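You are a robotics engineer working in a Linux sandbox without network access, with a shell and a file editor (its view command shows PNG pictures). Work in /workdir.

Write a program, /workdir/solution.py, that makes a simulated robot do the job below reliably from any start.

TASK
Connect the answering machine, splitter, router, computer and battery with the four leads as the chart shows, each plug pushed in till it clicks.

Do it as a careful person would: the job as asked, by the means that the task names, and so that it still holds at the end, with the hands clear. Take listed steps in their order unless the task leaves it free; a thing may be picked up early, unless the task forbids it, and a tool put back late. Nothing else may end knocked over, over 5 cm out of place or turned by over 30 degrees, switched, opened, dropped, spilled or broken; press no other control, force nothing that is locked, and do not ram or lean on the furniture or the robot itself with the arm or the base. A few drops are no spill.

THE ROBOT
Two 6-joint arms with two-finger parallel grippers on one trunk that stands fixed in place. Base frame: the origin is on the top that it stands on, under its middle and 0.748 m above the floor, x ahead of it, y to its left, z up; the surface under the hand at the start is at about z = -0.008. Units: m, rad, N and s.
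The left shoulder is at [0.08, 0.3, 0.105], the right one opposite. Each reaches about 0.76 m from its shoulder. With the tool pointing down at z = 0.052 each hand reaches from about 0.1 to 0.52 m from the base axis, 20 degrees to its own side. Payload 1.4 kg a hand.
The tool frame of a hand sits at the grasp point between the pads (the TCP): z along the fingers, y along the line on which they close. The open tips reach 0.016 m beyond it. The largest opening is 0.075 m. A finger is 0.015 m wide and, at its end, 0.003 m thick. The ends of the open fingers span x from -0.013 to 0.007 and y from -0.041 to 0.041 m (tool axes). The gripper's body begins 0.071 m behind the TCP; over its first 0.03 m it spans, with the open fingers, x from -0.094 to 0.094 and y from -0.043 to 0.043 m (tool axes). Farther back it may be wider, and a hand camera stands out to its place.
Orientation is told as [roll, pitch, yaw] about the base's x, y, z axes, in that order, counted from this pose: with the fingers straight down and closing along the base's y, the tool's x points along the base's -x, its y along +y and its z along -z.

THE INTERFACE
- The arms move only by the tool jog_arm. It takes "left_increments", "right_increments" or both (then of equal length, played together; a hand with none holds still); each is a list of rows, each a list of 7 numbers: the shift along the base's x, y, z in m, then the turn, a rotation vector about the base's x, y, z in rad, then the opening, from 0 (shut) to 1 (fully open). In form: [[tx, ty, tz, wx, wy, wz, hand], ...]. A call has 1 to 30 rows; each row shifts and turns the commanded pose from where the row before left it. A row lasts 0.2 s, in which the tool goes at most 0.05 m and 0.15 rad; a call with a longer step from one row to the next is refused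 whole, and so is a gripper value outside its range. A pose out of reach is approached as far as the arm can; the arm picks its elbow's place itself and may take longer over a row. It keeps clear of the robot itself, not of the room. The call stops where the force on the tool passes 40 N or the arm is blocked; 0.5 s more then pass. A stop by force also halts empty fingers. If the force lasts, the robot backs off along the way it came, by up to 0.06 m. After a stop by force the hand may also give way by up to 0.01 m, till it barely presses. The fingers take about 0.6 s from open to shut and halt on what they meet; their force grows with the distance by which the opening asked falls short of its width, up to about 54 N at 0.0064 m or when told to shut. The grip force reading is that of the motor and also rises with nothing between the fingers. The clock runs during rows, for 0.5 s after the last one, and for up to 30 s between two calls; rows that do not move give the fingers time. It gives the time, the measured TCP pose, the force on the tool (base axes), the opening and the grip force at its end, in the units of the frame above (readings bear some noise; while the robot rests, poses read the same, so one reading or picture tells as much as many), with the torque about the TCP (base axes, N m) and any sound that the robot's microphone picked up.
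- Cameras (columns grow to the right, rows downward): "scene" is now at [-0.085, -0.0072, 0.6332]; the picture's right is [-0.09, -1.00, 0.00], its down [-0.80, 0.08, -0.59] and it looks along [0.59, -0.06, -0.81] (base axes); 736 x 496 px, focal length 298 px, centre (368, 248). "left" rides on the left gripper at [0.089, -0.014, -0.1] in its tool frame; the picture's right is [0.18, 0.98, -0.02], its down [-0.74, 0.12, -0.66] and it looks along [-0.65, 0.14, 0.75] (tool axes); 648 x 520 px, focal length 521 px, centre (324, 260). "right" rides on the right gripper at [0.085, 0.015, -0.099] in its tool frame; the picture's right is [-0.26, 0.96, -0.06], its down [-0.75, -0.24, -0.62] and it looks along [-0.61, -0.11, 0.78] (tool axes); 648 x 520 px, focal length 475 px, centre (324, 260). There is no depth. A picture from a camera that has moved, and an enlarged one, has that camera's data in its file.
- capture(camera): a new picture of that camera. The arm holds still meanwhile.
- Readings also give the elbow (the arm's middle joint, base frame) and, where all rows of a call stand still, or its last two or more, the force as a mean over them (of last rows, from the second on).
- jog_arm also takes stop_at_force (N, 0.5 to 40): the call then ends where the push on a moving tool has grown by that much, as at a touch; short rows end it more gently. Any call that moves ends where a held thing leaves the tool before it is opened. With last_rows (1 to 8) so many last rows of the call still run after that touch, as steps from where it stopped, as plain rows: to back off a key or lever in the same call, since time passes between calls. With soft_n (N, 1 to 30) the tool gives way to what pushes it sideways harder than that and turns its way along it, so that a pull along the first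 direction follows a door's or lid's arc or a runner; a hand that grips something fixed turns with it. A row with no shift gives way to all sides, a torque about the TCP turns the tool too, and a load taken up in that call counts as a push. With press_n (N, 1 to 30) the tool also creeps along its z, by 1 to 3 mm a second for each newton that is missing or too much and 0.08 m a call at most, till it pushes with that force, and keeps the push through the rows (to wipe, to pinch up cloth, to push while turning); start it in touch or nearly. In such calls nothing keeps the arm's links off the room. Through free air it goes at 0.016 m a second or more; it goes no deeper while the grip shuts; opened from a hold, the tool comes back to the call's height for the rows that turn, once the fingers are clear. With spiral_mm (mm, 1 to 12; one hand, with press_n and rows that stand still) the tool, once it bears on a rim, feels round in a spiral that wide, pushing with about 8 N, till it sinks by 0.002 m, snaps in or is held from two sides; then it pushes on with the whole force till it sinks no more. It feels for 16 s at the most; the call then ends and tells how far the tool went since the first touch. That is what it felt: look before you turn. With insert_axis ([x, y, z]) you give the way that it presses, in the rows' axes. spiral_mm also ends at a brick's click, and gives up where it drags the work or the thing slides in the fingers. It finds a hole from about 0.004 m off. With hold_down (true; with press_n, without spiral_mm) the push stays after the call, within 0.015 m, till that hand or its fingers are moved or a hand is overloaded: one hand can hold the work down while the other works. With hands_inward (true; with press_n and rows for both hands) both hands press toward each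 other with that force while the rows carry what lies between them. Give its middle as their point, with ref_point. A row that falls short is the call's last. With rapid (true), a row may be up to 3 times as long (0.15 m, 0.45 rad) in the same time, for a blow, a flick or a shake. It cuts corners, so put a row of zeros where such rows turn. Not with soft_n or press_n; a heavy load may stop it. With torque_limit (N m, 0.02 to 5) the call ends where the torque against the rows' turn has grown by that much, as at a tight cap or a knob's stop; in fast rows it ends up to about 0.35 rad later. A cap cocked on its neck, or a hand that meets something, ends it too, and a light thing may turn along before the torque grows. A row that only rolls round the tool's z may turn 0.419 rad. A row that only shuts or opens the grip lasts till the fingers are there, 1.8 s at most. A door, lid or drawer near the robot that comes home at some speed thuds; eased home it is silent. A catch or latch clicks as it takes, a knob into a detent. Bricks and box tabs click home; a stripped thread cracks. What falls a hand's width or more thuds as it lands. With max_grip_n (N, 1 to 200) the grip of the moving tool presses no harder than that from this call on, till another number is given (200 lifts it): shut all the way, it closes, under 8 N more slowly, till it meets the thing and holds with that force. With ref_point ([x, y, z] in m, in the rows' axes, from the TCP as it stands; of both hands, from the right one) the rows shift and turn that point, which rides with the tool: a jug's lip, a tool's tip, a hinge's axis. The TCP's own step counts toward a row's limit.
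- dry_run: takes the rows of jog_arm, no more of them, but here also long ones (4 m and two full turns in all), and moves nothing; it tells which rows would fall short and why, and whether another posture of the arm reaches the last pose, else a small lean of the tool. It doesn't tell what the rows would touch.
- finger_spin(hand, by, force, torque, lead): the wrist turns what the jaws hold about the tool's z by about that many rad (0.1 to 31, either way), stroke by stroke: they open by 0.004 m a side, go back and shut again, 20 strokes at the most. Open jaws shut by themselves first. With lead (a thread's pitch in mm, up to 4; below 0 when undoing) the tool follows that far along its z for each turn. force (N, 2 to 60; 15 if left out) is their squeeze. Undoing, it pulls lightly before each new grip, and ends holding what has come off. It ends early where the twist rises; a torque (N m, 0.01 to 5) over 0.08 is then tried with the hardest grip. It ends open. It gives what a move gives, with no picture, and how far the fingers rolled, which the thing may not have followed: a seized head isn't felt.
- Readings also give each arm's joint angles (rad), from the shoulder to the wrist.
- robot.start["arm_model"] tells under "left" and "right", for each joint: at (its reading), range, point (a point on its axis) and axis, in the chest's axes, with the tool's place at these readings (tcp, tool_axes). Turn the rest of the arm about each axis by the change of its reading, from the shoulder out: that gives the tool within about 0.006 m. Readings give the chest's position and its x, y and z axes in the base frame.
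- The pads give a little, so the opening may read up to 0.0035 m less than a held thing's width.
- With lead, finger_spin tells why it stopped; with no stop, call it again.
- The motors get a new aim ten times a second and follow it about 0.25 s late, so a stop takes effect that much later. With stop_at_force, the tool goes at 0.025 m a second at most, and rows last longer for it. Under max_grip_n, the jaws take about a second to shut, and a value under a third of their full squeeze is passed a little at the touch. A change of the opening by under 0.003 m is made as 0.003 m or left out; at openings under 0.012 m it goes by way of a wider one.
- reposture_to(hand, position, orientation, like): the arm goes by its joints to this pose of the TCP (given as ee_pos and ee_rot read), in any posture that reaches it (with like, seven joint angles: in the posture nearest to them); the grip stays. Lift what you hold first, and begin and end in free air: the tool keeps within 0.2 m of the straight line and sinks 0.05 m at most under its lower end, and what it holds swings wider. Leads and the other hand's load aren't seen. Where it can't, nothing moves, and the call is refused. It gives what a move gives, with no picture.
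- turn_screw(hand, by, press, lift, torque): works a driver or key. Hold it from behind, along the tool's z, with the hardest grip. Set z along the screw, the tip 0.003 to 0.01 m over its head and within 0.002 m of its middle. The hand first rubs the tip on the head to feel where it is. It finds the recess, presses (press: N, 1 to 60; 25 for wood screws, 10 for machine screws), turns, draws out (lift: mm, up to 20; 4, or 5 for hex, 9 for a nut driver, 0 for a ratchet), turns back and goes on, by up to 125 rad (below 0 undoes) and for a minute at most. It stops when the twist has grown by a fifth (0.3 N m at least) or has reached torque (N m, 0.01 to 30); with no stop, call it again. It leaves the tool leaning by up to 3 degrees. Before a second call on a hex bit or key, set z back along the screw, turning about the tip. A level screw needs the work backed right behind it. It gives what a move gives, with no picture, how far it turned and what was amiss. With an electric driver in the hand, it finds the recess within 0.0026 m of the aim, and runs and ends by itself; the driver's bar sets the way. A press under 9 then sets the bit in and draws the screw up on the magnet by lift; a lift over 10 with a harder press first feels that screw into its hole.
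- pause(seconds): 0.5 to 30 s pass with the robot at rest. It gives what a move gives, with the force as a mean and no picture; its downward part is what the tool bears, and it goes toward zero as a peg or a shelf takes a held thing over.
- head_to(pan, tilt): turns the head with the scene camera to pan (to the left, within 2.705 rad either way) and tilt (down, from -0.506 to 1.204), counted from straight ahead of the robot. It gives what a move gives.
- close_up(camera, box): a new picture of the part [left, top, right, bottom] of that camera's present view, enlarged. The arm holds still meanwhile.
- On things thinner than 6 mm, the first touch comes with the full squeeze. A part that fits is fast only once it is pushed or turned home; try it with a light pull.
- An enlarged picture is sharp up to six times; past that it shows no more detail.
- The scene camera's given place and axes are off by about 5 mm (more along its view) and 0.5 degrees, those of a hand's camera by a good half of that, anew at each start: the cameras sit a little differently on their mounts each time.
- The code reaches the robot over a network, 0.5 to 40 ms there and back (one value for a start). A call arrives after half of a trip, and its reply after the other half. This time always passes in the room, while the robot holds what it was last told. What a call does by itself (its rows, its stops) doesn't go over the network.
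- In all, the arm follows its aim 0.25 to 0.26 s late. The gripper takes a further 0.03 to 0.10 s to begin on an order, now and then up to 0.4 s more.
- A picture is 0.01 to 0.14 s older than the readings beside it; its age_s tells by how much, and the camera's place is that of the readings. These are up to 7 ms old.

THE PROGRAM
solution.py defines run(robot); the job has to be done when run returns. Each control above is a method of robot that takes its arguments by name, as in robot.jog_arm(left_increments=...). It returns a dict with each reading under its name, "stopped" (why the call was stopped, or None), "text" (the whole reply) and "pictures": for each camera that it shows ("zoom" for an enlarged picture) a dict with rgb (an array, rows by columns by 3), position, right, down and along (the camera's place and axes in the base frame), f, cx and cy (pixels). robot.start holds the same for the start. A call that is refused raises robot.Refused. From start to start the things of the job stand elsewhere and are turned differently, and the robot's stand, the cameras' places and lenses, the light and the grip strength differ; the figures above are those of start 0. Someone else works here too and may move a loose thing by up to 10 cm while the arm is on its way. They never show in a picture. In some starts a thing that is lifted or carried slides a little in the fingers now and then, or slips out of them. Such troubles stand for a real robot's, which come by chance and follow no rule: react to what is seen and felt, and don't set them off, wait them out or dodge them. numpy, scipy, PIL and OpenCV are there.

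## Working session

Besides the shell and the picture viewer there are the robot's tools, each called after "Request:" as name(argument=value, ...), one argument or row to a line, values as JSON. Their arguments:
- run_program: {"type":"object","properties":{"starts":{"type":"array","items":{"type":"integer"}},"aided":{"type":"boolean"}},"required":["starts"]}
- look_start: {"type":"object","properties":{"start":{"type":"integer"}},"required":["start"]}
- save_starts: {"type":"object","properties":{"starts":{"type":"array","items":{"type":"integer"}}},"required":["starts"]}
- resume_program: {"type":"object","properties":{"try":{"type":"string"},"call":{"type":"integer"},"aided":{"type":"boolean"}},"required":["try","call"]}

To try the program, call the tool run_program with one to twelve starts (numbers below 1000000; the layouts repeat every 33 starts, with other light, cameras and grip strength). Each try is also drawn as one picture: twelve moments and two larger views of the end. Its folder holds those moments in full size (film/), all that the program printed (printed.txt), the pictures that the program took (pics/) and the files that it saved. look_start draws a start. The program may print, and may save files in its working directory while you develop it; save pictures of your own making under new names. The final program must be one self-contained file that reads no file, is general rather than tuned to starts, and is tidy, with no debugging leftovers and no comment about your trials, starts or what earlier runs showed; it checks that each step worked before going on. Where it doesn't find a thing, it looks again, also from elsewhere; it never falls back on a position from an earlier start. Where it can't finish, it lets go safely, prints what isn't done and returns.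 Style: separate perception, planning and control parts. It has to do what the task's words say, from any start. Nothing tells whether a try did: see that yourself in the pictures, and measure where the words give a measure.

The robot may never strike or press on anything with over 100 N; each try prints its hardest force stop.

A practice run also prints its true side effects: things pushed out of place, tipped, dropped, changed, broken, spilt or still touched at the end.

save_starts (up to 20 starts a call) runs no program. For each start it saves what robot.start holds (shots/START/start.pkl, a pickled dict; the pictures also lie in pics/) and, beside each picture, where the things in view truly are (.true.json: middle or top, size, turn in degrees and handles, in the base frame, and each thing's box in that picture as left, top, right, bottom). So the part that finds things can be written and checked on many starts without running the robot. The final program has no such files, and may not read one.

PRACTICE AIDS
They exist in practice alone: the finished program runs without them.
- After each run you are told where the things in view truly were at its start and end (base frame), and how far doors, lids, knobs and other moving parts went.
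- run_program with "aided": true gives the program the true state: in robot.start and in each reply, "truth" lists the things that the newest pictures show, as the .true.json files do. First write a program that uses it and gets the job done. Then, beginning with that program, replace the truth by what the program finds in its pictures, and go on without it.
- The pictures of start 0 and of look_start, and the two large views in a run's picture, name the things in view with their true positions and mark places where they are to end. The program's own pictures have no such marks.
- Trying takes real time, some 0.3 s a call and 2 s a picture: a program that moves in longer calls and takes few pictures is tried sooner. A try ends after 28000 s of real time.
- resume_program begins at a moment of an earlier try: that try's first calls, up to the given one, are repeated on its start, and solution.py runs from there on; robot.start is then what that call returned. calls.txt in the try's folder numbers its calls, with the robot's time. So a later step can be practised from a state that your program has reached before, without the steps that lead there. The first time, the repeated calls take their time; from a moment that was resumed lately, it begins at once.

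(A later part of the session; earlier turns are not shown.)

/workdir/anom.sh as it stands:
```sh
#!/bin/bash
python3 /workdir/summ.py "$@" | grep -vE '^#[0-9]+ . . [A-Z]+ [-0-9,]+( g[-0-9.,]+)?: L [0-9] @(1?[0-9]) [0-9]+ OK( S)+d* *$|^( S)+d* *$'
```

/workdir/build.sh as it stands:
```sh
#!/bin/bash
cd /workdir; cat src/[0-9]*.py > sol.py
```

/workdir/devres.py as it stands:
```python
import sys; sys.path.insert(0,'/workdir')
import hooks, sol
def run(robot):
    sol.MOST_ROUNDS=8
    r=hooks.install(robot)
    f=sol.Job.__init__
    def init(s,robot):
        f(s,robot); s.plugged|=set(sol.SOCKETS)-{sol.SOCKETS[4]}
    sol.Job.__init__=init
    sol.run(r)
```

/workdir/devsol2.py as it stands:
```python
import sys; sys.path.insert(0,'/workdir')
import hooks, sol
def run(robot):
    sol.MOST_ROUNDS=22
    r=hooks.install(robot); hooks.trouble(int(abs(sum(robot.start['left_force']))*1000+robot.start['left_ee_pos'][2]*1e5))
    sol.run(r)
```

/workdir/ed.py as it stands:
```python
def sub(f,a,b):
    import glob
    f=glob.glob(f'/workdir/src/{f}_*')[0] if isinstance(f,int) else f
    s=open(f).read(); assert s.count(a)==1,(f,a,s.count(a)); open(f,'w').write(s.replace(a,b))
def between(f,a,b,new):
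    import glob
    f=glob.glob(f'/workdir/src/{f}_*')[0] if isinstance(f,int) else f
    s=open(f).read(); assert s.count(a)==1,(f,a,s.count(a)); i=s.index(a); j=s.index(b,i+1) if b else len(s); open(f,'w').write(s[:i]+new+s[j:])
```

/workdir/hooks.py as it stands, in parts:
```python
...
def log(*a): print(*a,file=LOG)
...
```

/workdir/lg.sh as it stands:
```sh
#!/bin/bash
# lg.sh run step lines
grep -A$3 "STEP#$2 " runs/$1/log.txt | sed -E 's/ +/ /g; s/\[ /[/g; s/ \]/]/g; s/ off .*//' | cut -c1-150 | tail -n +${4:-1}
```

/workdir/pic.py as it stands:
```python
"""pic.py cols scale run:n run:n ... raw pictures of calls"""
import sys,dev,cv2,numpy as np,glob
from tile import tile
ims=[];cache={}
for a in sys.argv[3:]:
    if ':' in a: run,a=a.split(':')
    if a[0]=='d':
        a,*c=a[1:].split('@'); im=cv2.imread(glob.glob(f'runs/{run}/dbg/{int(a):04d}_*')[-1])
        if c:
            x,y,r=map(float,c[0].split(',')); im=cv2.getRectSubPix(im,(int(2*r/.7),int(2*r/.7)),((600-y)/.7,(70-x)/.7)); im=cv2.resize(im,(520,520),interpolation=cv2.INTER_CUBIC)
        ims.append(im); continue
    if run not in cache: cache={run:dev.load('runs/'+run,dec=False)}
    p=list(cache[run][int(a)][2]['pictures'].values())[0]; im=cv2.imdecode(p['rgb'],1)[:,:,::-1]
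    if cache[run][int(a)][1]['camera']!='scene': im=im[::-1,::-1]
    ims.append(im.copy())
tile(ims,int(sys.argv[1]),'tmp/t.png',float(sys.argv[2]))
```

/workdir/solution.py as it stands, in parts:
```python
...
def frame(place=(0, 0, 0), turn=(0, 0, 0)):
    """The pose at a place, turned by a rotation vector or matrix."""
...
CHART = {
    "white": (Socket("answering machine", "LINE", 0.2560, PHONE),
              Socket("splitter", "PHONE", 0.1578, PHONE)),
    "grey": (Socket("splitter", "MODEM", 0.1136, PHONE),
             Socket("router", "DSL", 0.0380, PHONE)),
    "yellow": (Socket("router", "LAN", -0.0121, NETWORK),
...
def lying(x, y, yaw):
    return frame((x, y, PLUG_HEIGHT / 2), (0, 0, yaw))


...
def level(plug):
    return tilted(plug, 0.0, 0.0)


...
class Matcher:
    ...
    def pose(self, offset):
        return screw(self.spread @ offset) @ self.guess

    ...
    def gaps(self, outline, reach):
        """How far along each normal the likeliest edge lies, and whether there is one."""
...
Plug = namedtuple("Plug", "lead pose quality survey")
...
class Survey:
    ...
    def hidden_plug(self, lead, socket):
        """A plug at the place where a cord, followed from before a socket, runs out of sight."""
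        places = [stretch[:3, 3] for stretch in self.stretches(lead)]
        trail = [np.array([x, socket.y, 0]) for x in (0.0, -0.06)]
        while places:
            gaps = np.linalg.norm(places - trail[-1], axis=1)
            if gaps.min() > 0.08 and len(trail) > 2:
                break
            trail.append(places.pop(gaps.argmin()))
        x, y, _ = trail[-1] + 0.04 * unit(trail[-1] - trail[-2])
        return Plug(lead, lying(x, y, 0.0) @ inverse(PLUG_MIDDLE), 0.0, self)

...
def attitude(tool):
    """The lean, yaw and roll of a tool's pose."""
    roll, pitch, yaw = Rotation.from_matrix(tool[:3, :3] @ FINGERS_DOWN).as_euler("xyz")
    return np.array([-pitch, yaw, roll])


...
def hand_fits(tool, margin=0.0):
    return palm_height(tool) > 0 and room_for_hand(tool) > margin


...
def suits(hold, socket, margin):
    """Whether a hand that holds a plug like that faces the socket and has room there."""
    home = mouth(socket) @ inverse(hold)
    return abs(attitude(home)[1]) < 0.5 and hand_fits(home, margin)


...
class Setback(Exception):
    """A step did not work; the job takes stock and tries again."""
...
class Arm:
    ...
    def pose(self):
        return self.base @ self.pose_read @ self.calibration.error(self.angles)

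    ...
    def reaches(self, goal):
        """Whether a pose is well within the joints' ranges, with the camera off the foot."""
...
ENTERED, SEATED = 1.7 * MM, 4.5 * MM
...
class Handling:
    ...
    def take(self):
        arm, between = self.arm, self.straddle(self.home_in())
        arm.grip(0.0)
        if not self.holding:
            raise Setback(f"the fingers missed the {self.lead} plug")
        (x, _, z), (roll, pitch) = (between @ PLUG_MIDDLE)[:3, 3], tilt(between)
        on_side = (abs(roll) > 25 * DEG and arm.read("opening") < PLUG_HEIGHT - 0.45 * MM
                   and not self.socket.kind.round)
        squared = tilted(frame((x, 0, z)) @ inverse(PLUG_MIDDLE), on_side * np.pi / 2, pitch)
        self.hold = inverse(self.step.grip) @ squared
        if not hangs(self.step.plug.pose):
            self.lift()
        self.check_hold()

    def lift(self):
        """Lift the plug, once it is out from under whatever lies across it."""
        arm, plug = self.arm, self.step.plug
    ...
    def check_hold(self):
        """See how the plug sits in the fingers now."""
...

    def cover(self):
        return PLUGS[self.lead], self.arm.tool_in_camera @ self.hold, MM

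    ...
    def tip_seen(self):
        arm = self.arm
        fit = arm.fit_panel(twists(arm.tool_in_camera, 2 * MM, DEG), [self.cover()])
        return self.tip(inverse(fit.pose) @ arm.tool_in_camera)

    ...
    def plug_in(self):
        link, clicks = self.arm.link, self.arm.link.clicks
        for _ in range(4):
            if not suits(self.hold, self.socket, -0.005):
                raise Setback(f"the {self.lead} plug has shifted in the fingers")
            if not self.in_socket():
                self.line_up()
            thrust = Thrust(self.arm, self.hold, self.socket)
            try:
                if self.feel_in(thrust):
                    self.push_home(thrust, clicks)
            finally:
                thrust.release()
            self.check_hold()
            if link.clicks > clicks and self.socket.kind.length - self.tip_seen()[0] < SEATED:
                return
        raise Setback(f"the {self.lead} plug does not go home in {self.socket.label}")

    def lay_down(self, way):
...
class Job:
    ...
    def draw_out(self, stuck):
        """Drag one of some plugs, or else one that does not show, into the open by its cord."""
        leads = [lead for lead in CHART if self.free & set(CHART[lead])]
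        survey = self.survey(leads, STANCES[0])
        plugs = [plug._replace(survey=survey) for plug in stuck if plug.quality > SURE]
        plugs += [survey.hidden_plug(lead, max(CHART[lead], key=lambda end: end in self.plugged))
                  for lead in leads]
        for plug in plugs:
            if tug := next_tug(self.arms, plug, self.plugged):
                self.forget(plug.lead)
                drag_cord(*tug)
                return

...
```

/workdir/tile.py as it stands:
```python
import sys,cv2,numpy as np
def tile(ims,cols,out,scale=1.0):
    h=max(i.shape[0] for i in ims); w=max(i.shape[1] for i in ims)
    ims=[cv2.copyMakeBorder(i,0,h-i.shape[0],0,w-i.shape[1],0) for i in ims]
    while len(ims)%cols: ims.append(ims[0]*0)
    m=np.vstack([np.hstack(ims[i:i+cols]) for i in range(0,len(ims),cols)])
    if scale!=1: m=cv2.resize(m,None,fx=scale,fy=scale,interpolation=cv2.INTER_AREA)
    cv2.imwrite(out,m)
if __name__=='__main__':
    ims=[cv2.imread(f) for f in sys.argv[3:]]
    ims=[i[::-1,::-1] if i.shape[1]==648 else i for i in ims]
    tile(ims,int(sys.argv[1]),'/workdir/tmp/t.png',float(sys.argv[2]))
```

View /workdir/tmp/t.png

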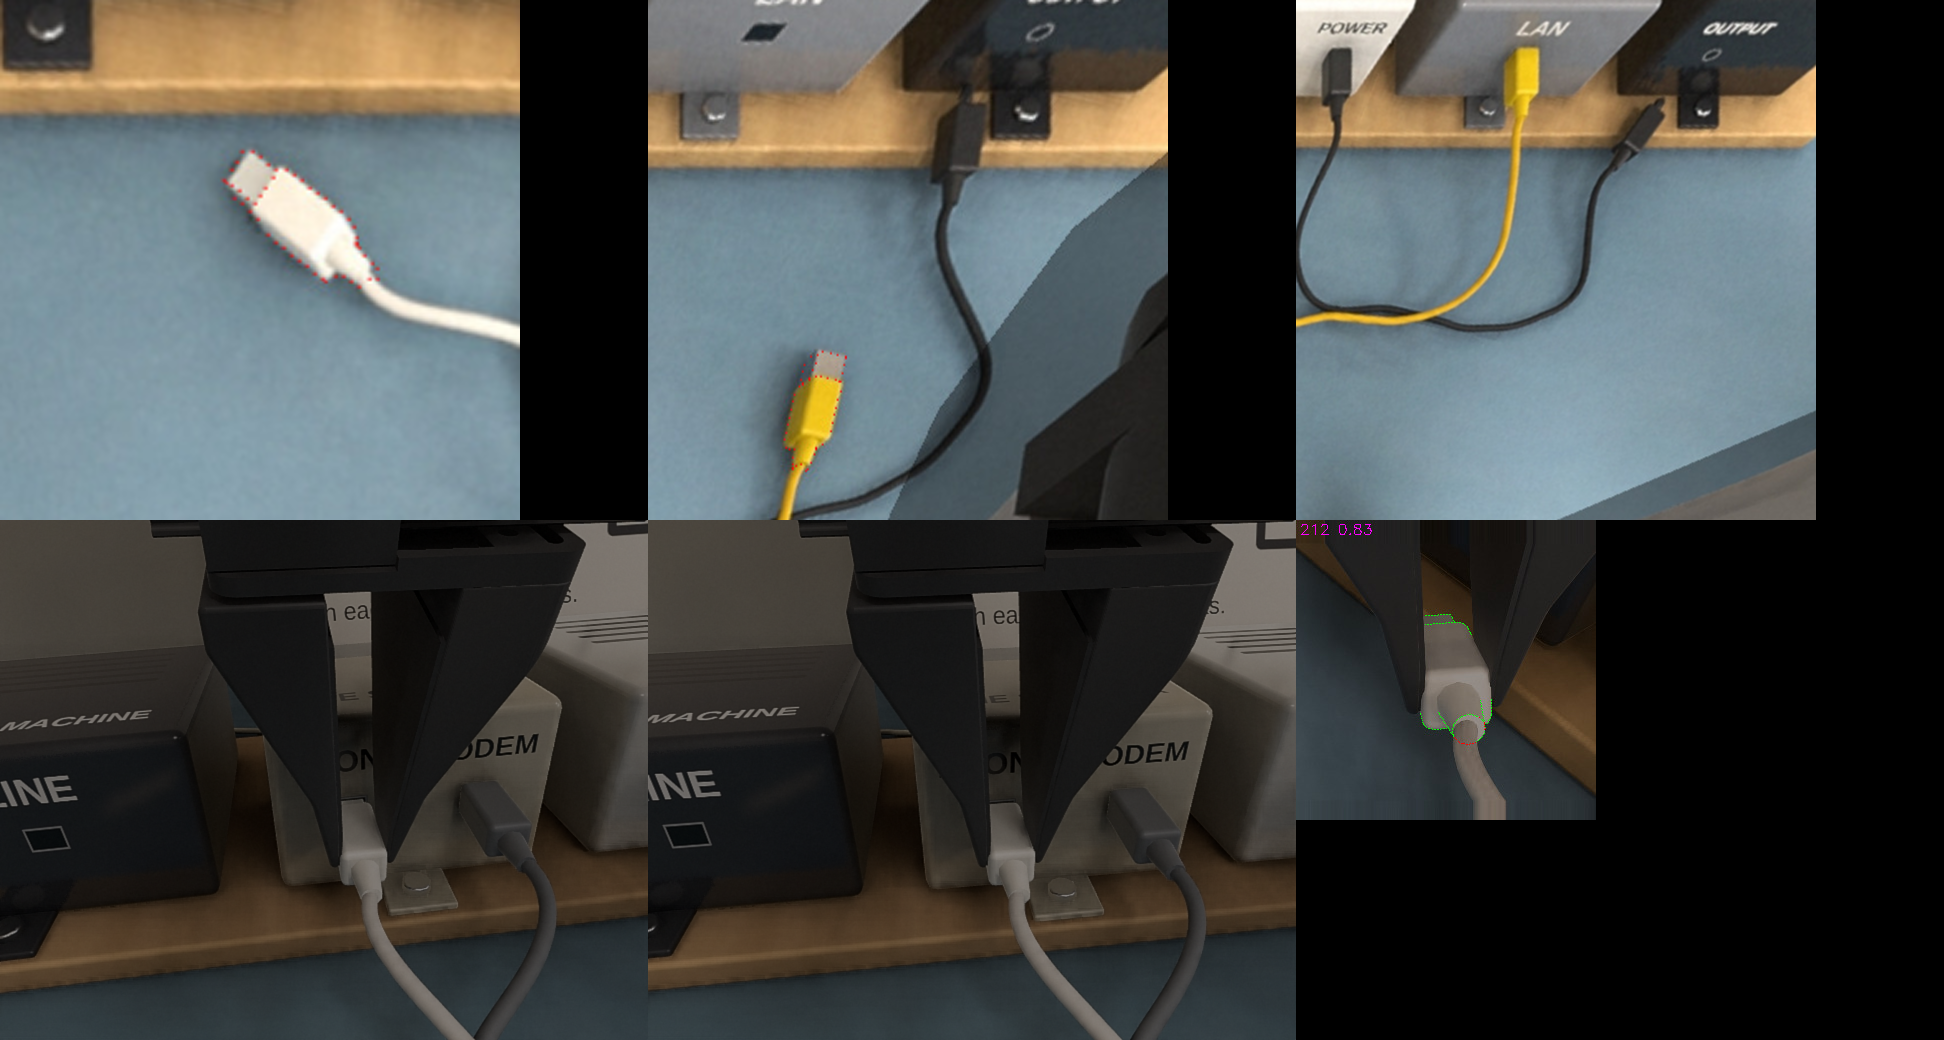

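```bash
cd /workdir && python3 - <<'EOF'
from ed import *
sub(4,'if gaps.min() > 0.08 and len(trail) > 2:','if gaps.min() > 0.14 and len(trail) > 2:')
sub(8,'''                  for lead in leads]
        for plug in plugs:
''','''                  for lead in leads]
        plugs += [Plug(lead, lying(-0.01, socket.y, 0.0), 0.0, survey)
                  for lead in leads for socket in CHART[lead] if socket in self.free]
        for plug in plugs:
''')
sub(6,'''    return abs(attitude(home)[1]) < 0.5 and hand_fits(home, margin)
''','''    lean, yaw, _ = attitude(home)
    return lean > 0.35 and abs(yaw) < 0.5 and hand_fits(home, margin)
''')
sub(8,'''    def cover(self):
''','''    def check_grip(self):
        """See that the plug still sits so that it can be pushed home."""
        self.check_hold()
        if not suits(self.hold, self.socket, -0.004):
            raise Setback(f"the {self.lead} plug has shifted in the fingers")

    def cover(self):
''')
sub(8,'''            self.check_hold()
            miss = self.tip''','''            self.check_grip()
            miss = self.tip''')
sub(8,'''            if not suits(self.hold, self.socket, -0.005):
                raise Setback(f"the {self.lead} plug has shifted in the fingers")
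''','')
sub(8,'''            self.check_hold()
            if link.clicks > clicks and self.socket.kind.length - self.tip_seen()[0] < SEATED:
                return
''','''            if link.clicks > clicks and self.socket.kind.length - self.tip_seen()[0] < SEATED:
                return
            self.check_grip()
''')
EOF
./build.sh; sed -i 's/SOCKETS\[4\]/SOCKETS[7]/' devres.py; cp devres.py solution.py; sed -n '853,857p' runs/029_start310/calls.txt
```

```text
853 865.8 s jog_arm
854 870.5 s jog_arm
855 870.5 s capture
856 870.8 s close_up
857 870.8 s close_up
```

Request:
resume_program(
  try="029_start310",
  call=855,
  aided=true,
)

```text
start 310: the program ran to its end; ended at 993 s after 131 calls; force stops 0; side effects: none; picture: runs/030_start310/film.png
truly, at the start (base frame, m): white phone lead middle [0.16, 0.035, 0.003]; white phone plug middle [0.183, 0.142, 0.006], turned -45.0 degrees; white phone plug middle [0.267, 0.057, 0.006], turned -45.0 degrees; grey phone lead middle [0.201, -0.037, 0.004]; grey phone plug middle [0.302, 0.008, 0.006], turned -100.0 degrees; grey phone plug middle [0.282, -0.11, 0.006], turned -99.0 degrees; yellow network lead middle [0.206, -0.29, 0.003]; yellow network plug middle [0.353, -0.239, 0.006], turned -75.0 degrees; black power lead middle [0.202, -0.336, 0.002]; black power plug middle [0.317, -0.286, 0.006], turned -93.0 degrees; wiring chart middle [0.652, -0.186, 0.167], turned -84.0 degrees
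truly, at the end (base frame, m): white phone lead middle [0.281, 0.002, 0.023]; white phone plug middle [0.363, 0.062, 0.046], turned -84.0 degrees; white phone plug middle [0.373, -0.036, 0.046], turned -84.0 degrees; grey phone lead middle [0.292, -0.124, 0.026]; grey phone plug middle [0.377, -0.079, 0.046], turned -85.0 degrees; grey phone plug middle [0.384, -0.154, 0.046], turned -84.0 degrees; yellow network lead middle [0.312, -0.289, 0.026]; yellow network plug middle [0.39, -0.204, 0.046], turned -84.0 degrees; yellow network plug middle [0.405, -0.358, 0.046], turned -84.0 degrees; black power lead middle [0.322, -0.36, 0.027]; black power plug middle [0.393, -0.254, 0.045], turned -84.0 degrees; black power plug middle [0.414, -0.466, 0.045], turned -84.0 degrees
```

```bash
cd /workdir && cp sol.py solution.py; python3 summ.py runs/030* | cut -c1-250
```

```text
== runs/030_start310
 S S S S S 
#46 None <TUG b 0.0 -8.0 -246.0 r -123.0 -214.0 -173.0 -165.0> S 
#86 r b OUTPUT -56,-244,-43: L 3 @14 8 OK S 
#131 None <All four leads are plugged in.> 
```

```bash
cd /workdir && cat >> hooks.py <<'EOF'
    h=Job.carry_out; moves=[2]
    def carry_out(s,step):
        if moves[0] and rnd.random()<.25 and step.plug.pose[0,3]<-.06:
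            for _ in range(20):
                a=rnd.uniform(0,6.28); d=rnd.uniform(.008,.05); p=frame((d*np.cos(a),d*np.sin(a),0))@step.plug.pose
                if p[0,3]<-.045 and step.arm.reaches(level(p)@step.grip):
                    moves[0]-=1; log('MOVED',round(d*1000)); step=step._replace(plug=step.plug._replace(pose=p)); break
        h(s,step)
    Job.carry_out=carry_out
EOF
sed -i 's/MOST_ROUNDS=22/MOST_ROUNDS=28/' devsol2.py; cp devsol2.py solution.py
```

```text
(no output)
```

Request:
run_program(
  starts=[403,406,410,419,426],
  aided=true,
)

```text
start 403: the program ran to its end; ended at 569 s after 542 calls; force stops 0; side effects: none; picture: runs/031_start403/film.png
truly, at the start (base frame, m): white phone lead middle [0.198, 0.202, -0.002]; white phone plug middle [0.306, 0.294, 0.002], turned -62.0 degrees; white phone plug middle [0.268, 0.14, 0.002], turned -88.0 degrees; grey phone lead middle [0.178, -0.032, -0.002]; grey phone plug middle [0.268, 0.024, 0.002], turned -93.0 degrees; grey phone plug middle [0.261, -0.062, 0.002], turned -66.0 degrees; yellow network lead middle [0.177, -0.243, -0.002]; yellow network plug middle [0.256, -0.182, 0.002], turned -91.0 degrees; yellow network plug middle [0.269, -0.269, 0.002], turned -69.0 degrees; black power lead middle [0.215, -0.285, -0.001]; black power plug middle [0.318, -0.229, 0.002], turned -86.0 degrees; black power plug middle [0.292, -0.332, 0.002], turned -83.0 degrees; wiring chart middle [0.626, 0.018, 0.152], turned -85.0 degrees
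truly, at the end (base frame, m): white phone lead middle [0.283, 0.098, 0.023]; white phone plug middle [0.368, 0.153, 0.041], turned -86.0 degrees; white phone plug middle [0.374, 0.055, 0.042], turned -86.0 degrees; grey phone lead middle [0.292, -0.032, 0.02]; grey phone plug middle [0.377, 0.011, 0.041], turned -86.0 degrees; grey phone plug middle [0.382, -0.064, 0.041], turned -86.0 degrees; yellow network lead middle [0.305, -0.199, 0.022]; yellow network plug middle [0.386, -0.113, 0.041], turned -86.0 degrees; yellow network plug middle [0.397, -0.268, 0.041], turned -86.0 degrees; black power lead middle [0.314, -0.276, 0.026]; black power plug middle [0.388, -0.164, 0.041], turned -86.0 degrees; black power plug middle [0.402, -0.376, 0.041], turned -86.0 degrees

start 406: the program ran to its end; ended at 760 s after 708 calls; force stops 0; side effects: none; picture: runs/031_start406/film.png
truly, at the start (base frame, m): white phone lead middle [0.267, 0.542, -0.007]; white phone plug middle [0.329, 0.566, -0.004], turned -112.0 degrees; grey phone lead middle [0.204, 0.264, -0.007]; grey phone plug middle [0.242, 0.325, -0.004], turned -89.0 degrees; grey phone plug middle [0.343, 0.236, -0.004], turned -85.0 degrees; yellow network lead middle [0.273, 0.075, -0.007]; yellow network plug middle [0.371, 0.181, -0.004], turned -56.0 degrees; yellow network plug middle [0.338, 0.042, -0.004], turned -57.0 degrees; black power lead middle [0.129, -0.124, -0.007]; black power plug middle [0.161, -0.062, -0.004], turned -44.0 degrees; black power plug middle [0.215, -0.074, -0.004], turned -50.0 degrees; wiring chart middle [0.661, 0.141, 0.158], turned -94.0 degrees
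truly, at the end (base frame, m): white phone lead middle [0.347, 0.42, 0.018]; white phone plug middle [0.441, 0.459, 0.036], turned -96.0 degrees; white phone plug middle [0.431, 0.362, 0.036], turned -96.0 degrees; grey phone lead middle [0.334, 0.29, 0.015]; grey phone plug middle [0.426, 0.318, 0.036], turned -96.0 degrees; grey phone plug middle [0.418, 0.243, 0.036], turned -96.0 degrees; yellow network lead middle [0.317, 0.128, 0.019]; yellow network plug middle [0.413, 0.193, 0.036], turned -96.0 degrees; yellow network plug middle [0.397, 0.04, 0.036], turned -97.0 degrees; black power lead middle [0.313, 0.047, 0.009]; black power plug middle [0.406, 0.144, 0.036], turned -96.0 degrees; black power plug middle [0.383, -0.067, 0.036], turned -98.0 degrees

start 410: the program ran to its end; ended at 524 s after 512 calls; force stops 0; side effects: none; picture: runs/031_start410/film.png
truly, at the start (base frame, m): white phone lead middle [0.201, 0.304, -0.002]; white phone plug middle [0.321, 0.244, 0.001], turned -84.0 degrees; grey phone lead middle [0.219, 0.112, -0.002]; grey phone plug middle [0.305, 0.155, 0.001], turned -71.0 degrees; grey phone plug middle [0.304, 0.092, 0.001], turned -64.0 degrees; yellow network lead middle [0.257, -0.057, -0.002]; yellow network plug middle [0.327, 0.004, 0.001], turned -90.0 degrees; yellow network plug middle [0.347, -0.058, 0.001], turned -42.0 degrees; black power lead middle [0.214, -0.389, -0.002]; black power plug middle [0.302, -0.285, 0.001], turned -42.0 degrees; wiring chart middle [0.634, 0.064, 0.152], turned -90.0 degrees
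truly, at the end (base frame, m): white phone lead middle [0.302, 0.254, 0.018]; white phone plug middle [0.39, 0.301, 0.041], turned -91.0 degrees; white phone plug middle [0.39, 0.202, 0.041], turned -90.0 degrees; grey phone lead middle [0.303, 0.134, 0.024]; grey phone plug middle [0.389, 0.158, 0.041], turned -90.0 degrees; grey phone plug middle [0.389, 0.084, 0.041], turned -91.0 degrees; yellow network lead middle [0.3, -0.04, 0.019]; yellow network plug middle [0.389, 0.033, 0.041], turned -90.0 degrees; yellow network plug middle [0.387, -0.121, 0.041], turned -90.0 degrees; black power lead middle [0.305, -0.115, 0.023]; black power plug middle [0.387, -0.016, 0.041], turned -90.0 degrees; black power plug middle [0.385, -0.229, 0.041], turned -90.0 degrees

start 419: the program ran to its end; ended at 583 s after 546 calls; force stops 0; side effects: none; picture: runs/031_start419/film.png
truly, at the start (base frame, m): white phone lead middle [0.218, 0.241, -0.004]; white phone plug middle [0.252, 0.39, 0.0], turned -27.0 degrees; white phone plug middle [0.319, 0.2, 0.0], turned -46.0 degrees; grey phone lead middle [0.231, 0.031, -0.002]; grey phone plug middle [0.339, 0.108, 0.0], turned -67.0 degrees; grey phone plug middle [0.288, 0.009, 0.0], turned -49.0 degrees; yellow network lead middle [0.183, -0.092, -0.002]; yellow network plug middle [0.252, 0.014, 0.0], turned -58.0 degrees; yellow network plug middle [0.251, -0.094, 0.0], turned -31.0 degrees; black power lead middle [0.297, -0.457, -0.004]; black power plug middle [0.337, -0.351, 0.0], turned -28.0 degrees; black power plug middle [0.359, -0.425, 0.0], turned -21.0 degrees; wiring chart middle [0.656, 0.004, 0.159], turned -90.0 degrees
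truly, at the end (base frame, m): white phone lead middle [0.306, 0.177, 0.018]; white phone plug middle [0.395, 0.219, 0.039], turned -89.0 degrees; white phone plug middle [0.398, 0.121, 0.04], turned -89.0 degrees; grey phone lead middle [0.312, 0.044, 0.017]; grey phone plug middle [0.399, 0.077, 0.039], turned -89.0 degrees; grey phone plug middle [0.401, 0.002, 0.04], turned -88.0 degrees; yellow network lead middle [0.317, -0.126, 0.022]; yellow network plug middle [0.403, -0.048, 0.04], turned -88.0 degrees; yellow network plug middle [0.407, -0.202, 0.04], turned -89.0 degrees; black power lead middle [0.331, -0.236, 0.042]; black power plug middle [0.402, -0.099, 0.04], turned -86.0 degrees; black power plug middle [0.408, -0.311, 0.039], turned -89.0 degrees

start 426: the program ran to its end; ended at 541 s after 534 calls; force stops 0; side effects: none; picture: runs/031_start426/film.png
truly, at the start (base frame, m): white phone lead middle [0.186, 0.401, -0.004]; white phone plug middle [0.261, 0.328, 0.0], turned -130.0 degrees; grey phone lead middle [0.212, 0.0, -0.004]; grey phone plug middle [0.262, 0.097, 0.0], turned -61.0 degrees; grey phone plug middle [0.321, -0.008, 0.0], turned -61.0 degrees; yellow network lead middle [0.184, -0.055, -0.002]; yellow network plug middle [0.228, -0.006, 0.0], turned -107.0 degrees; yellow network plug middle [0.307, -0.098, 0.0], turned -96.0 degrees; black power lead middle [0.249, -0.203, -0.002]; black power plug middle [0.287, -0.145, 0.001], turned -86.0 degrees; black power plug middle [0.36, -0.211, 0.0], turned -60.0 degrees; wiring chart middle [0.635, 0.118, 0.151], turned -88.0 degrees
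truly, at the end (base frame, m): white phone lead middle [0.289, 0.262, 0.021]; white phone plug middle [0.372, 0.326, 0.039], turned -87.0 degrees; white phone plug middle [0.378, 0.228, 0.039], turned -87.0 degrees; grey phone lead middle [0.296, 0.141, 0.017]; grey phone plug middle [0.381, 0.183, 0.039], turned -87.0 degrees; grey phone plug middle [0.385, 0.108, 0.039], turned -86.0 degrees; yellow network lead middle [0.308, -0.028, 0.021]; yellow network plug middle [0.388, 0.059, 0.039], turned -86.0 degrees; yellow network plug middle [0.397, -0.096, 0.039], turned -87.0 degrees; black power lead middle [0.323, -0.094, 0.022]; black power plug middle [0.389, 0.009, 0.04], turned -87.0 degrees; black power plug middle [0.402, -0.204, 0.039], turned -87.0 degrees
```

```bash
cd /workdir && cp sol.py solution.py; ./anom.sh runs/031* | cut -c1-220
```

```text
== runs/031_start403
#15 r y LAN -136,-73,-4: <MOVED 43> <yellow plug is not where the head saw it.> S p6
#83 r y LAN -109,-165,-28: <MOVED 35> <yellow plug is not where the head saw it.> S p27
#138 l g MODEM -110,132,-8: L -1 6 <DROP half> <grey plug slipped out of the fingers.> S 
#210 l g MODEM -1,114,0: 6 <DROP half> <grey plug slipped out of the fingers.> S 
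#243 r g MODEM -1,114,0: 6 @13 11 OK S 
#322 l w PHONE -102,250,-2: <DROP lift> <white plug slipped out of the fingers.> S 
#346 r b POWER -43,-142,-26 g0.6,0.0: L 3 <DROP half> <black plug slipped out of the fingers.> S 
#394 r b POWER -6,-62,0: 4 @15 9 OK S 
#542 None <All four leads are plugged in.> 
== runs/031_start406
#39 l y LAN -62,-164,39: <MOVED 26> <covered> L 5 @15 10 OK S 
#95 l g DSL -74,24,11: <MOVED 30> <grey plug is not where the head saw it.> S p36
#107 l g DSL -74,24,12: <DROP way> <grey plug slipped out of the fingers.> S 
#177 l g DSL -51,42,29: L <DROP before> 21 <DROP half> <grey plug slipped out of the fingers.> S 
#226 l g DSL -20,46,22: L 5 <DROP half> <grey plug slipped out of the fingers.> S 
#267 l g DSL -1,38,0: 5 @16 11 OK S 
#300 l y LAN -52,-42,13: L 6 @17 11 OK S p53
#501 l w LINE -108,356,49: <covered> L 4 @16 9 OK S 
#546 l b POWER -233,-243,116 g0.25,3.14: LAY -165,-182,20 S 
#578 l b POWER -152,-164,67 g0.25,0.0: LAY -60,-62,-0 thud@1 S S S S S 
#641 l b POWER -97,-57,19: LAY -60,-62,0 <black plug does not show between the fingers.> S p42
#708 None <All four leads are plugged in.> 
== runs/031_start410
#15 l w LINE -149,389,39: L 4 <DROP half> <white plug slipped out of the fingers.> S 
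#71 l w LINE -6,256,-0: 5 @15 10 OK S 
#101 l w PHONE -71,200,13: <MOVED 11> L 5 @11 10 OK S 
#144 l g DSL -87,52,25: <DROP lift> <grey plug slipped out of the fingers.> S 
#213 l y LAN -63,-43,1: <MOVED 12> <covered> L 5 @15 11 OK S 
#256 r y LAN -44,-96,33: L -3 4 @3 STOP#320 the arm was blocked 10 OK S 
#383 r b OUTPUT -100,-291,-46: <DROP lift> <black plug slipped out of the fingers.> S 
#406 r b OUTPUT -97,-278,-42: <DROP lift> <black plug slipped out of the fingers.> S 
#512 None <All four leads are plugged in.> 
== runs/031_start419
#14 r y LAN -152,60,31: <MOVED 13> <DROP way> <yellow plug slipped out of the fingers.> S 
#57 r b POWER -81,-302,61: L 4 <DROP half> <black plug slipped out of the fingers.> S 
#107 r b POWER -6,-62,-0: 4 @12 9 OK S 
#184 l g DSL -114,55,36: <MOVED 49> <grey plug is not where the head saw it.> S p14
#270 l g MODEM -63,148,10: L 6 <DROP half> <grey plug slipped out of the fingers.> S 
#313 l g MODEM -6,114,1: 5 @12 10 OK S 
#344 l w PHONE -80,247,42: <DROP way> <white plug slipped out of the fingers.> S 
#502 r y LAN -110,-68,20: L 4 @13 10 OK S p54
#546 None <All four leads are plugged in.> 
== runs/031_start426
#164 r y LAN -85,-180,-27: L <DROP before> 18 <DROP half> <yellow plug slipped out of the fingers.> S 
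#271 r b OUTPUT -45,-277,10: L 5 <DROP half> <black plug slipped out of the fingers.> S 
#329 r b OUTPUT -1,-276,0: 4 @13 8 OK Sd 
#358 r b POWER -63,-232,-34: <slide -0.016> L 3 @19 9 OK S 
#414 l w LINE -83,373,-9: <DROP way> <white plug slipped out of the fingers.> S 
#534 None <All four leads are plugged in.> 
```

```bash
cd /workdir && ./lg.sh 031_start406 578 32 | cut -c1-135; ./lg.sh 031_start410 256 90 | grep -B7 -A3 snap | cut -c1-170; ls runs/031_start406/dbg | grep -E '^0(5[4-9]|6[0-7])' | tr '\n' ' '; ls runs/031_start419/dbg | tail -1
```

```text
STEP#578 cpu 71 ('left', 'black', 'POWER', '[-152.2 -164.4 6.] [-0.7 0.1 66.6]', 'grip', [0.25, 0.0])
 #579 617.7 l d[185.1 -507.4 -67.7] [-160.6 -180.4 63.7] [0.1 -14.3 67.1] F [-0.6 0.2 1.1] op 21.1 
 #580 618.5 l d[0. 0. 0.] [-161.4 -180.8 63.9] [-0. -14.3 67.] F [-0.2 0.4 -0.4] op 21.1 
 fit#581 panel sup 0.76 n 240
 fit#582 plug sup 0.81 n 190
 #583 620.6 l d[0.4 -0.9 -29.4] [-158.7 -181.4 35.1] [0. -13.1 66.1] F [0. -0.7 0.] op 21.1 
 #584 621.5 l d[-1.3 0.3 -0.6] [-161. -181. 32.2] [0.7 -13.3 65.9] F [0.1 0.5 0.4] op 21.1 
 #585 622.5 l d[0.4 -0.2 1.6] [-160.5 -181.3 32.1] [0.6 -13.2 65.9] F [-0.1 1. 0.1] op 21.1 
 #586 623.4 l d[0. 0.1 1.8] [-160.9 -180.2 33.2] [0.7 -13.2 65.9] F [0.7 -1. -0.8] op 21.1 
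 #587 624.3 l d[0.3 -0.9 0.9] [-160.2 -181.8 35.3] [0.1 -12.8 66.1] F [-0.2 -0.6 -0.2] op 21.1 
 fit#588 plug sup 0.80 n 258
 #589 625.8 l d[0.1 0.8 -16.6] [-159.3 -181.8 20.4] [0.2 -12.7 66.1] F [0. -1. 0.] op 21.1 
 #590 626.8 l d[-0.8 0.8 -1.2] [-161.2 -179.9 18.6] [0.5 -12.8 65.9] F [0.4 -1. 0.6] op 21.1 
 #591 627.7 l d[0.5 -0.9 0.1] [-161.1 -179.8 18.5] [0.5 -12.8 65.9] F [-1.1 1.3 -0.5] op 21.1 
 #592 628.6 l d[0.4 -1. 0.2] [-160.2 -181.3 18.9] [0.8 -12.6 66.] F [-0.5 1.1 -0.8] op 21.1 
 hold0 [0.3 0.2 -0.1] [-0.4 -0.2 -0.1] plug [-153.1 -164.3 7.] [0.4 1.6 66.2]
 #593 629.7 l d[0. 0. 0.] [-160.5 -181.7 18.9] [0.8 -12.6 65.9] F [0.2 -0.3 0.5] op 12.2 
 #594 630.9 l d[-0.1 0.2 25.] [-161.2 -181.8 40.7] [1.1 -12.7 65.9] F [-0.7 1.1 0.] op 12.2 
 fit#595 plug sup 0.76 n 217
 hold [0.5 0.2 -0.1] [-0.3 -0.3 -0.] at [-144.4 -102.4 -17.1] [0.8 1.3 66.1]
LAY [-60. -62.2 7.] [-0.3 -0. -0.]
 #597 636.6 l d[95.6 105.4 -15.3] [-76.9 -64.2 31.9] [-0.4 -14.1 0.4] F [-0.5 -0.1 1.1] op 12.2 
 #598 637.9 l d[-1.6 1.9 -13.5] [-78.3 -62.3 18.6] [-0.2 -14.2 -0.] F [0.6 0.7 1.5] op 12.2 
 #599 639.2 l d[0. 0. 0.] [-79.1 -61.6 17.7] [-0.1 -13.8 -0.] F [-0.9 1. 0.7] op 21.1 
 #600 640.4 l d[-6.1 0.8 24.2] [-86. -60. 36.2] [0.2 -13.2 -0.] F [-0.8 0.3 -1.1] op 21.1 
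 #601 645.3 l d[-274.3 400.5 92.9] [-408.8 315.9 135.] [0.3 -17.9 97.4] F [-0.1 -0.8 0.] op 21.1 {'heard': 'thud'}
 fit#602 panel sup 0.74 n 883
 seen#607 b:1.17:-1.51
 #608 652.1 l d[290.9 -521.2 -3.9] [-55.5 -177.7 127.] [-0.3 -16.9 -37.2] F [1.6 -0.9 0.] op 21.1 
 seen#614 b:1.19:-1.33
 #615 658.5 l d[-292.7 519.6 1.9] [-412.4 314.4 130.8] [0. -17. 97.] F [0.7 -0.3 -1.5] op 21.1 
 #616 662.6 r d[60.5 381.1 0.5] [-49.1 -237.2 126.8] [0.3 -17.5 48.3] F [-4. -2.7 -0.8] op 21.1 
 seen#622 b:1.19:-1.33
0540_panel.jpg 0545_top.jpg 0550_panel.jpg 0551_plug.jpg 0555_plug.jpg 0564_plug.jpg 0572_panel.jpg 0577_top.jpg 0581_panel.jpg 0582_plug.jpg 0588_plug.jpg 0595_plug.jpg 0602_panel.jpg 0607_top.jpg 0614_top.jpg 0622_top.jpg 0630_top.jpg 0638_top.jpg 0644_panel.jpg 0645_plug.jpg 0650_plug.jpg 0658_plug.jpg 0665_panel.jpg 0670_top.jpg 0674_panel.jpg 0675_plug.jpg 0679_plug.jpg 0546_top.jpg
```

```bash
cd /workdir && grep -B7 -A3 "#320 " runs/031_start410/log.txt | sed -E 's/ +/ /g' | cut -c1-220;  ./lg.sh 031_start406 641 24 | cut -c1-135; python3 pic.py 4 0.9 031_start406:d577@-120,-130,140 d607@-90,-100,120 645 658 d670@-90,-100,120 031_start419:d546@-70,-190,160 $(python3 -c "
import glob;print(int(sorted(glob.glob('runs/031_start419/dbg/*panel*'))[-2].split('/')[-1][:4]))")
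```

```text
 #314 321.0 r d[-25.9 -4.3 -17.8] [ -33.4 -169.3 57.7] [ 0.4 -30.3 -0.1] F [-1.9 1.9 -0.8] op 11.9 
 #315 322.3 r d[25.9 3.2 18.8] [ -30.3 -169.7 57.7] [ 0.3 -30.9 -0.7] F [-5.6 -0.7 -3.1] op 11.9 
 fit#316 panel sup 0.89 n 719 off [-1.4 -1.1 0.3 0.4 -0.5 0.3]
 tip 3.5 -0.1 -0.8
 #317 324.1 r d[25.9 2. 16.3] [ -27.7 -170.5 58. ] [ -0.1 -30.8 -0.3] F [-12.9 -1. 2.4] op 11.9 
 #318 325.4 r d[18.7 0.1 19.1] [ -25.9 -170.6 58.5] [ -0.3 -30.8 -0.4] F [-17. -1.9 -0.3] op 11.9 
 #319 326.7 r d[17.1 -1.2 20.5] [ -23.1 -171.2 59.3] [ -0.2 -31.2 -0.6] F [-18.2 -0.9 -1. ] op 11.9 
 #320 329.6 r d[15.4 -2.5 21.7] [ -26.7 -169. 57.3] [ 0.4 -30.2 -0.6] F [ 0.1 0.2 -3.3] op 11.6 {'stopped': 'stopped in row 12 (right hand): the arm was blocked; the commanded pose is now the measured one', 'heard': 'sna
 #321 330.6 r d[ 0. -0.2 0. ] [ -26.2 -168.9 57.4] [ 0.4 -30.4 -0.7] F [ 0.3 0.1 -2. ] op 11.6 
 #322 331.7 r d[0.4 0.2 0.1] [ -26.3 -168.9 57.3] [ 0.4 -30.3 -0.7] F [-1.6 0. -0.2] op 11.6 
 fit#323 panel sup 0.89 n 701 off [-0.1 -0.7 0.2 0.4 -0.1 0.1]
STEP#641 cpu 77 ('left', 'black', 'POWER', '[-97. -57.2 6.1] [2.1 -0.1 19.3]', 'grip', [0.5, 0.0])
 #642 689.6 l d[239.4 -403.7 -65.4] [-121.2 -70.3 63.] [-0.3 -17.2 19.] F [1.2 0.6 0.2] op 21.1 
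 #643 690.3 l d[0. 0. 0.] [-121.2 -70. 63.2] [-0.3 -17.2 19.1] F [0.4 -0.7 0.3] op 21.1 
 fit#644 panel sup 0.74 n 574
 fit#645 plug sup 0.60 n 174
 #646 693.5 l d[2.7 4.9 -28.5] [-119.6 -61.3 35.4] [0.3 -22.4 18.7] F [0.7 -0.8 0.8] op 21.1 
 #647 694.4 l d[-0. -2.7 -0.1] [-119. -63.7 34.8] [-0.3 -22.9 18.6] F [0.2 -0.4 0.5] op 21.1 
 #648 695.3 l d[-0.4 -0.8 0.5] [-119. -63.6 34.8] [-0.4 -22.9 18.6] F [0.9 0.2 0.4] op 21.1 
 #649 696.2 l d[-0.4 -0.9 0.5] [-119.5 -65.5 35.3] [-0.7 -23.1 19.1] F [0.9 0.4 0.2] op 21.1 
 fit#650 plug sup 0.60 n 222
 #651 697.8 l d[1.1 0.7 -15.8] [-118.6 -66.2 20.6] [-0.1 -22.9 18.1] F [-0.4 -0.1 1.2] op 21.1 
 #652 698.7 l d[0.1 1.2 -0.9] [-118.6 -65. 18.] [0.4 -22.5 17.9] F [-1.5 0.5 1.] op 21.1 
 #653 699.6 l d[0. 0.2 1.1] [-118.6 -64.9 18.] [0.4 -22.5 18.] F [-0.9 -1. 1.5] op 21.1 
 #654 700.5 l d[0. 0.1 1.1] [-119.7 -64.5 18.4] [0.5 -22.3 17.9] F [0.1 0.6 0.] op 21.1 
 #655 701.5 l d[0.8 -0.3 0.8] [-118.4 -64.4 19.4] [0.2 -22.5 18.] F [0.4 -0.2 0.3] op 21.1 
 hold0 [-0.2 -0.1 -0.1] [0. 0. 0.] plug [-96.5 -57.4 5.4] [0.2 6.2 18.1]
 #656 702.6 l d[0. 0. 0.] [-118.5 -64.1 19.5] [0.3 -22.5 18.] F [-0.8 0.2 -0.7] op 12.2 
 #657 703.7 l d[-0.2 0.1 25.] [-119.5 -63.4 43.7] [0.4 -22.3 18.] F [0.1 -0.4 -0.3] op 12.2 
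 fit#658 plug sup 0.42 n 168
LAY [-60. -62.2 7.] [0. 0. 0.]
 #660 708.0 l d[36.1 -3.8 -18.] [-81.3 -63.1 30.4] [-0.2 -29.3 0.2] F [1. 0.2 1.2] op 12.2 
 #661 709.3 l d[-3. 1.2 -11.9] [-84.4 -61.9 17.8] [0.1 -28.6 -0.2] F [-1. 0.3 1.6] op 12.2 
 #662 710.4 l d[0. 0. 0.] [-84.4 -61.7 17.9] [0.2 -28.6 -0.3] F [0.2 -0.5 0.1] op 21.1 
 #663 711.6 l d[-12.1 1.4 21.9] [-97.6 -62.4 38.6] [-0. -28.3 -0.4] F [0.5 0.1 -0.5] op 21.1 
Trying again, as the black plug does not show between the fingers.
```

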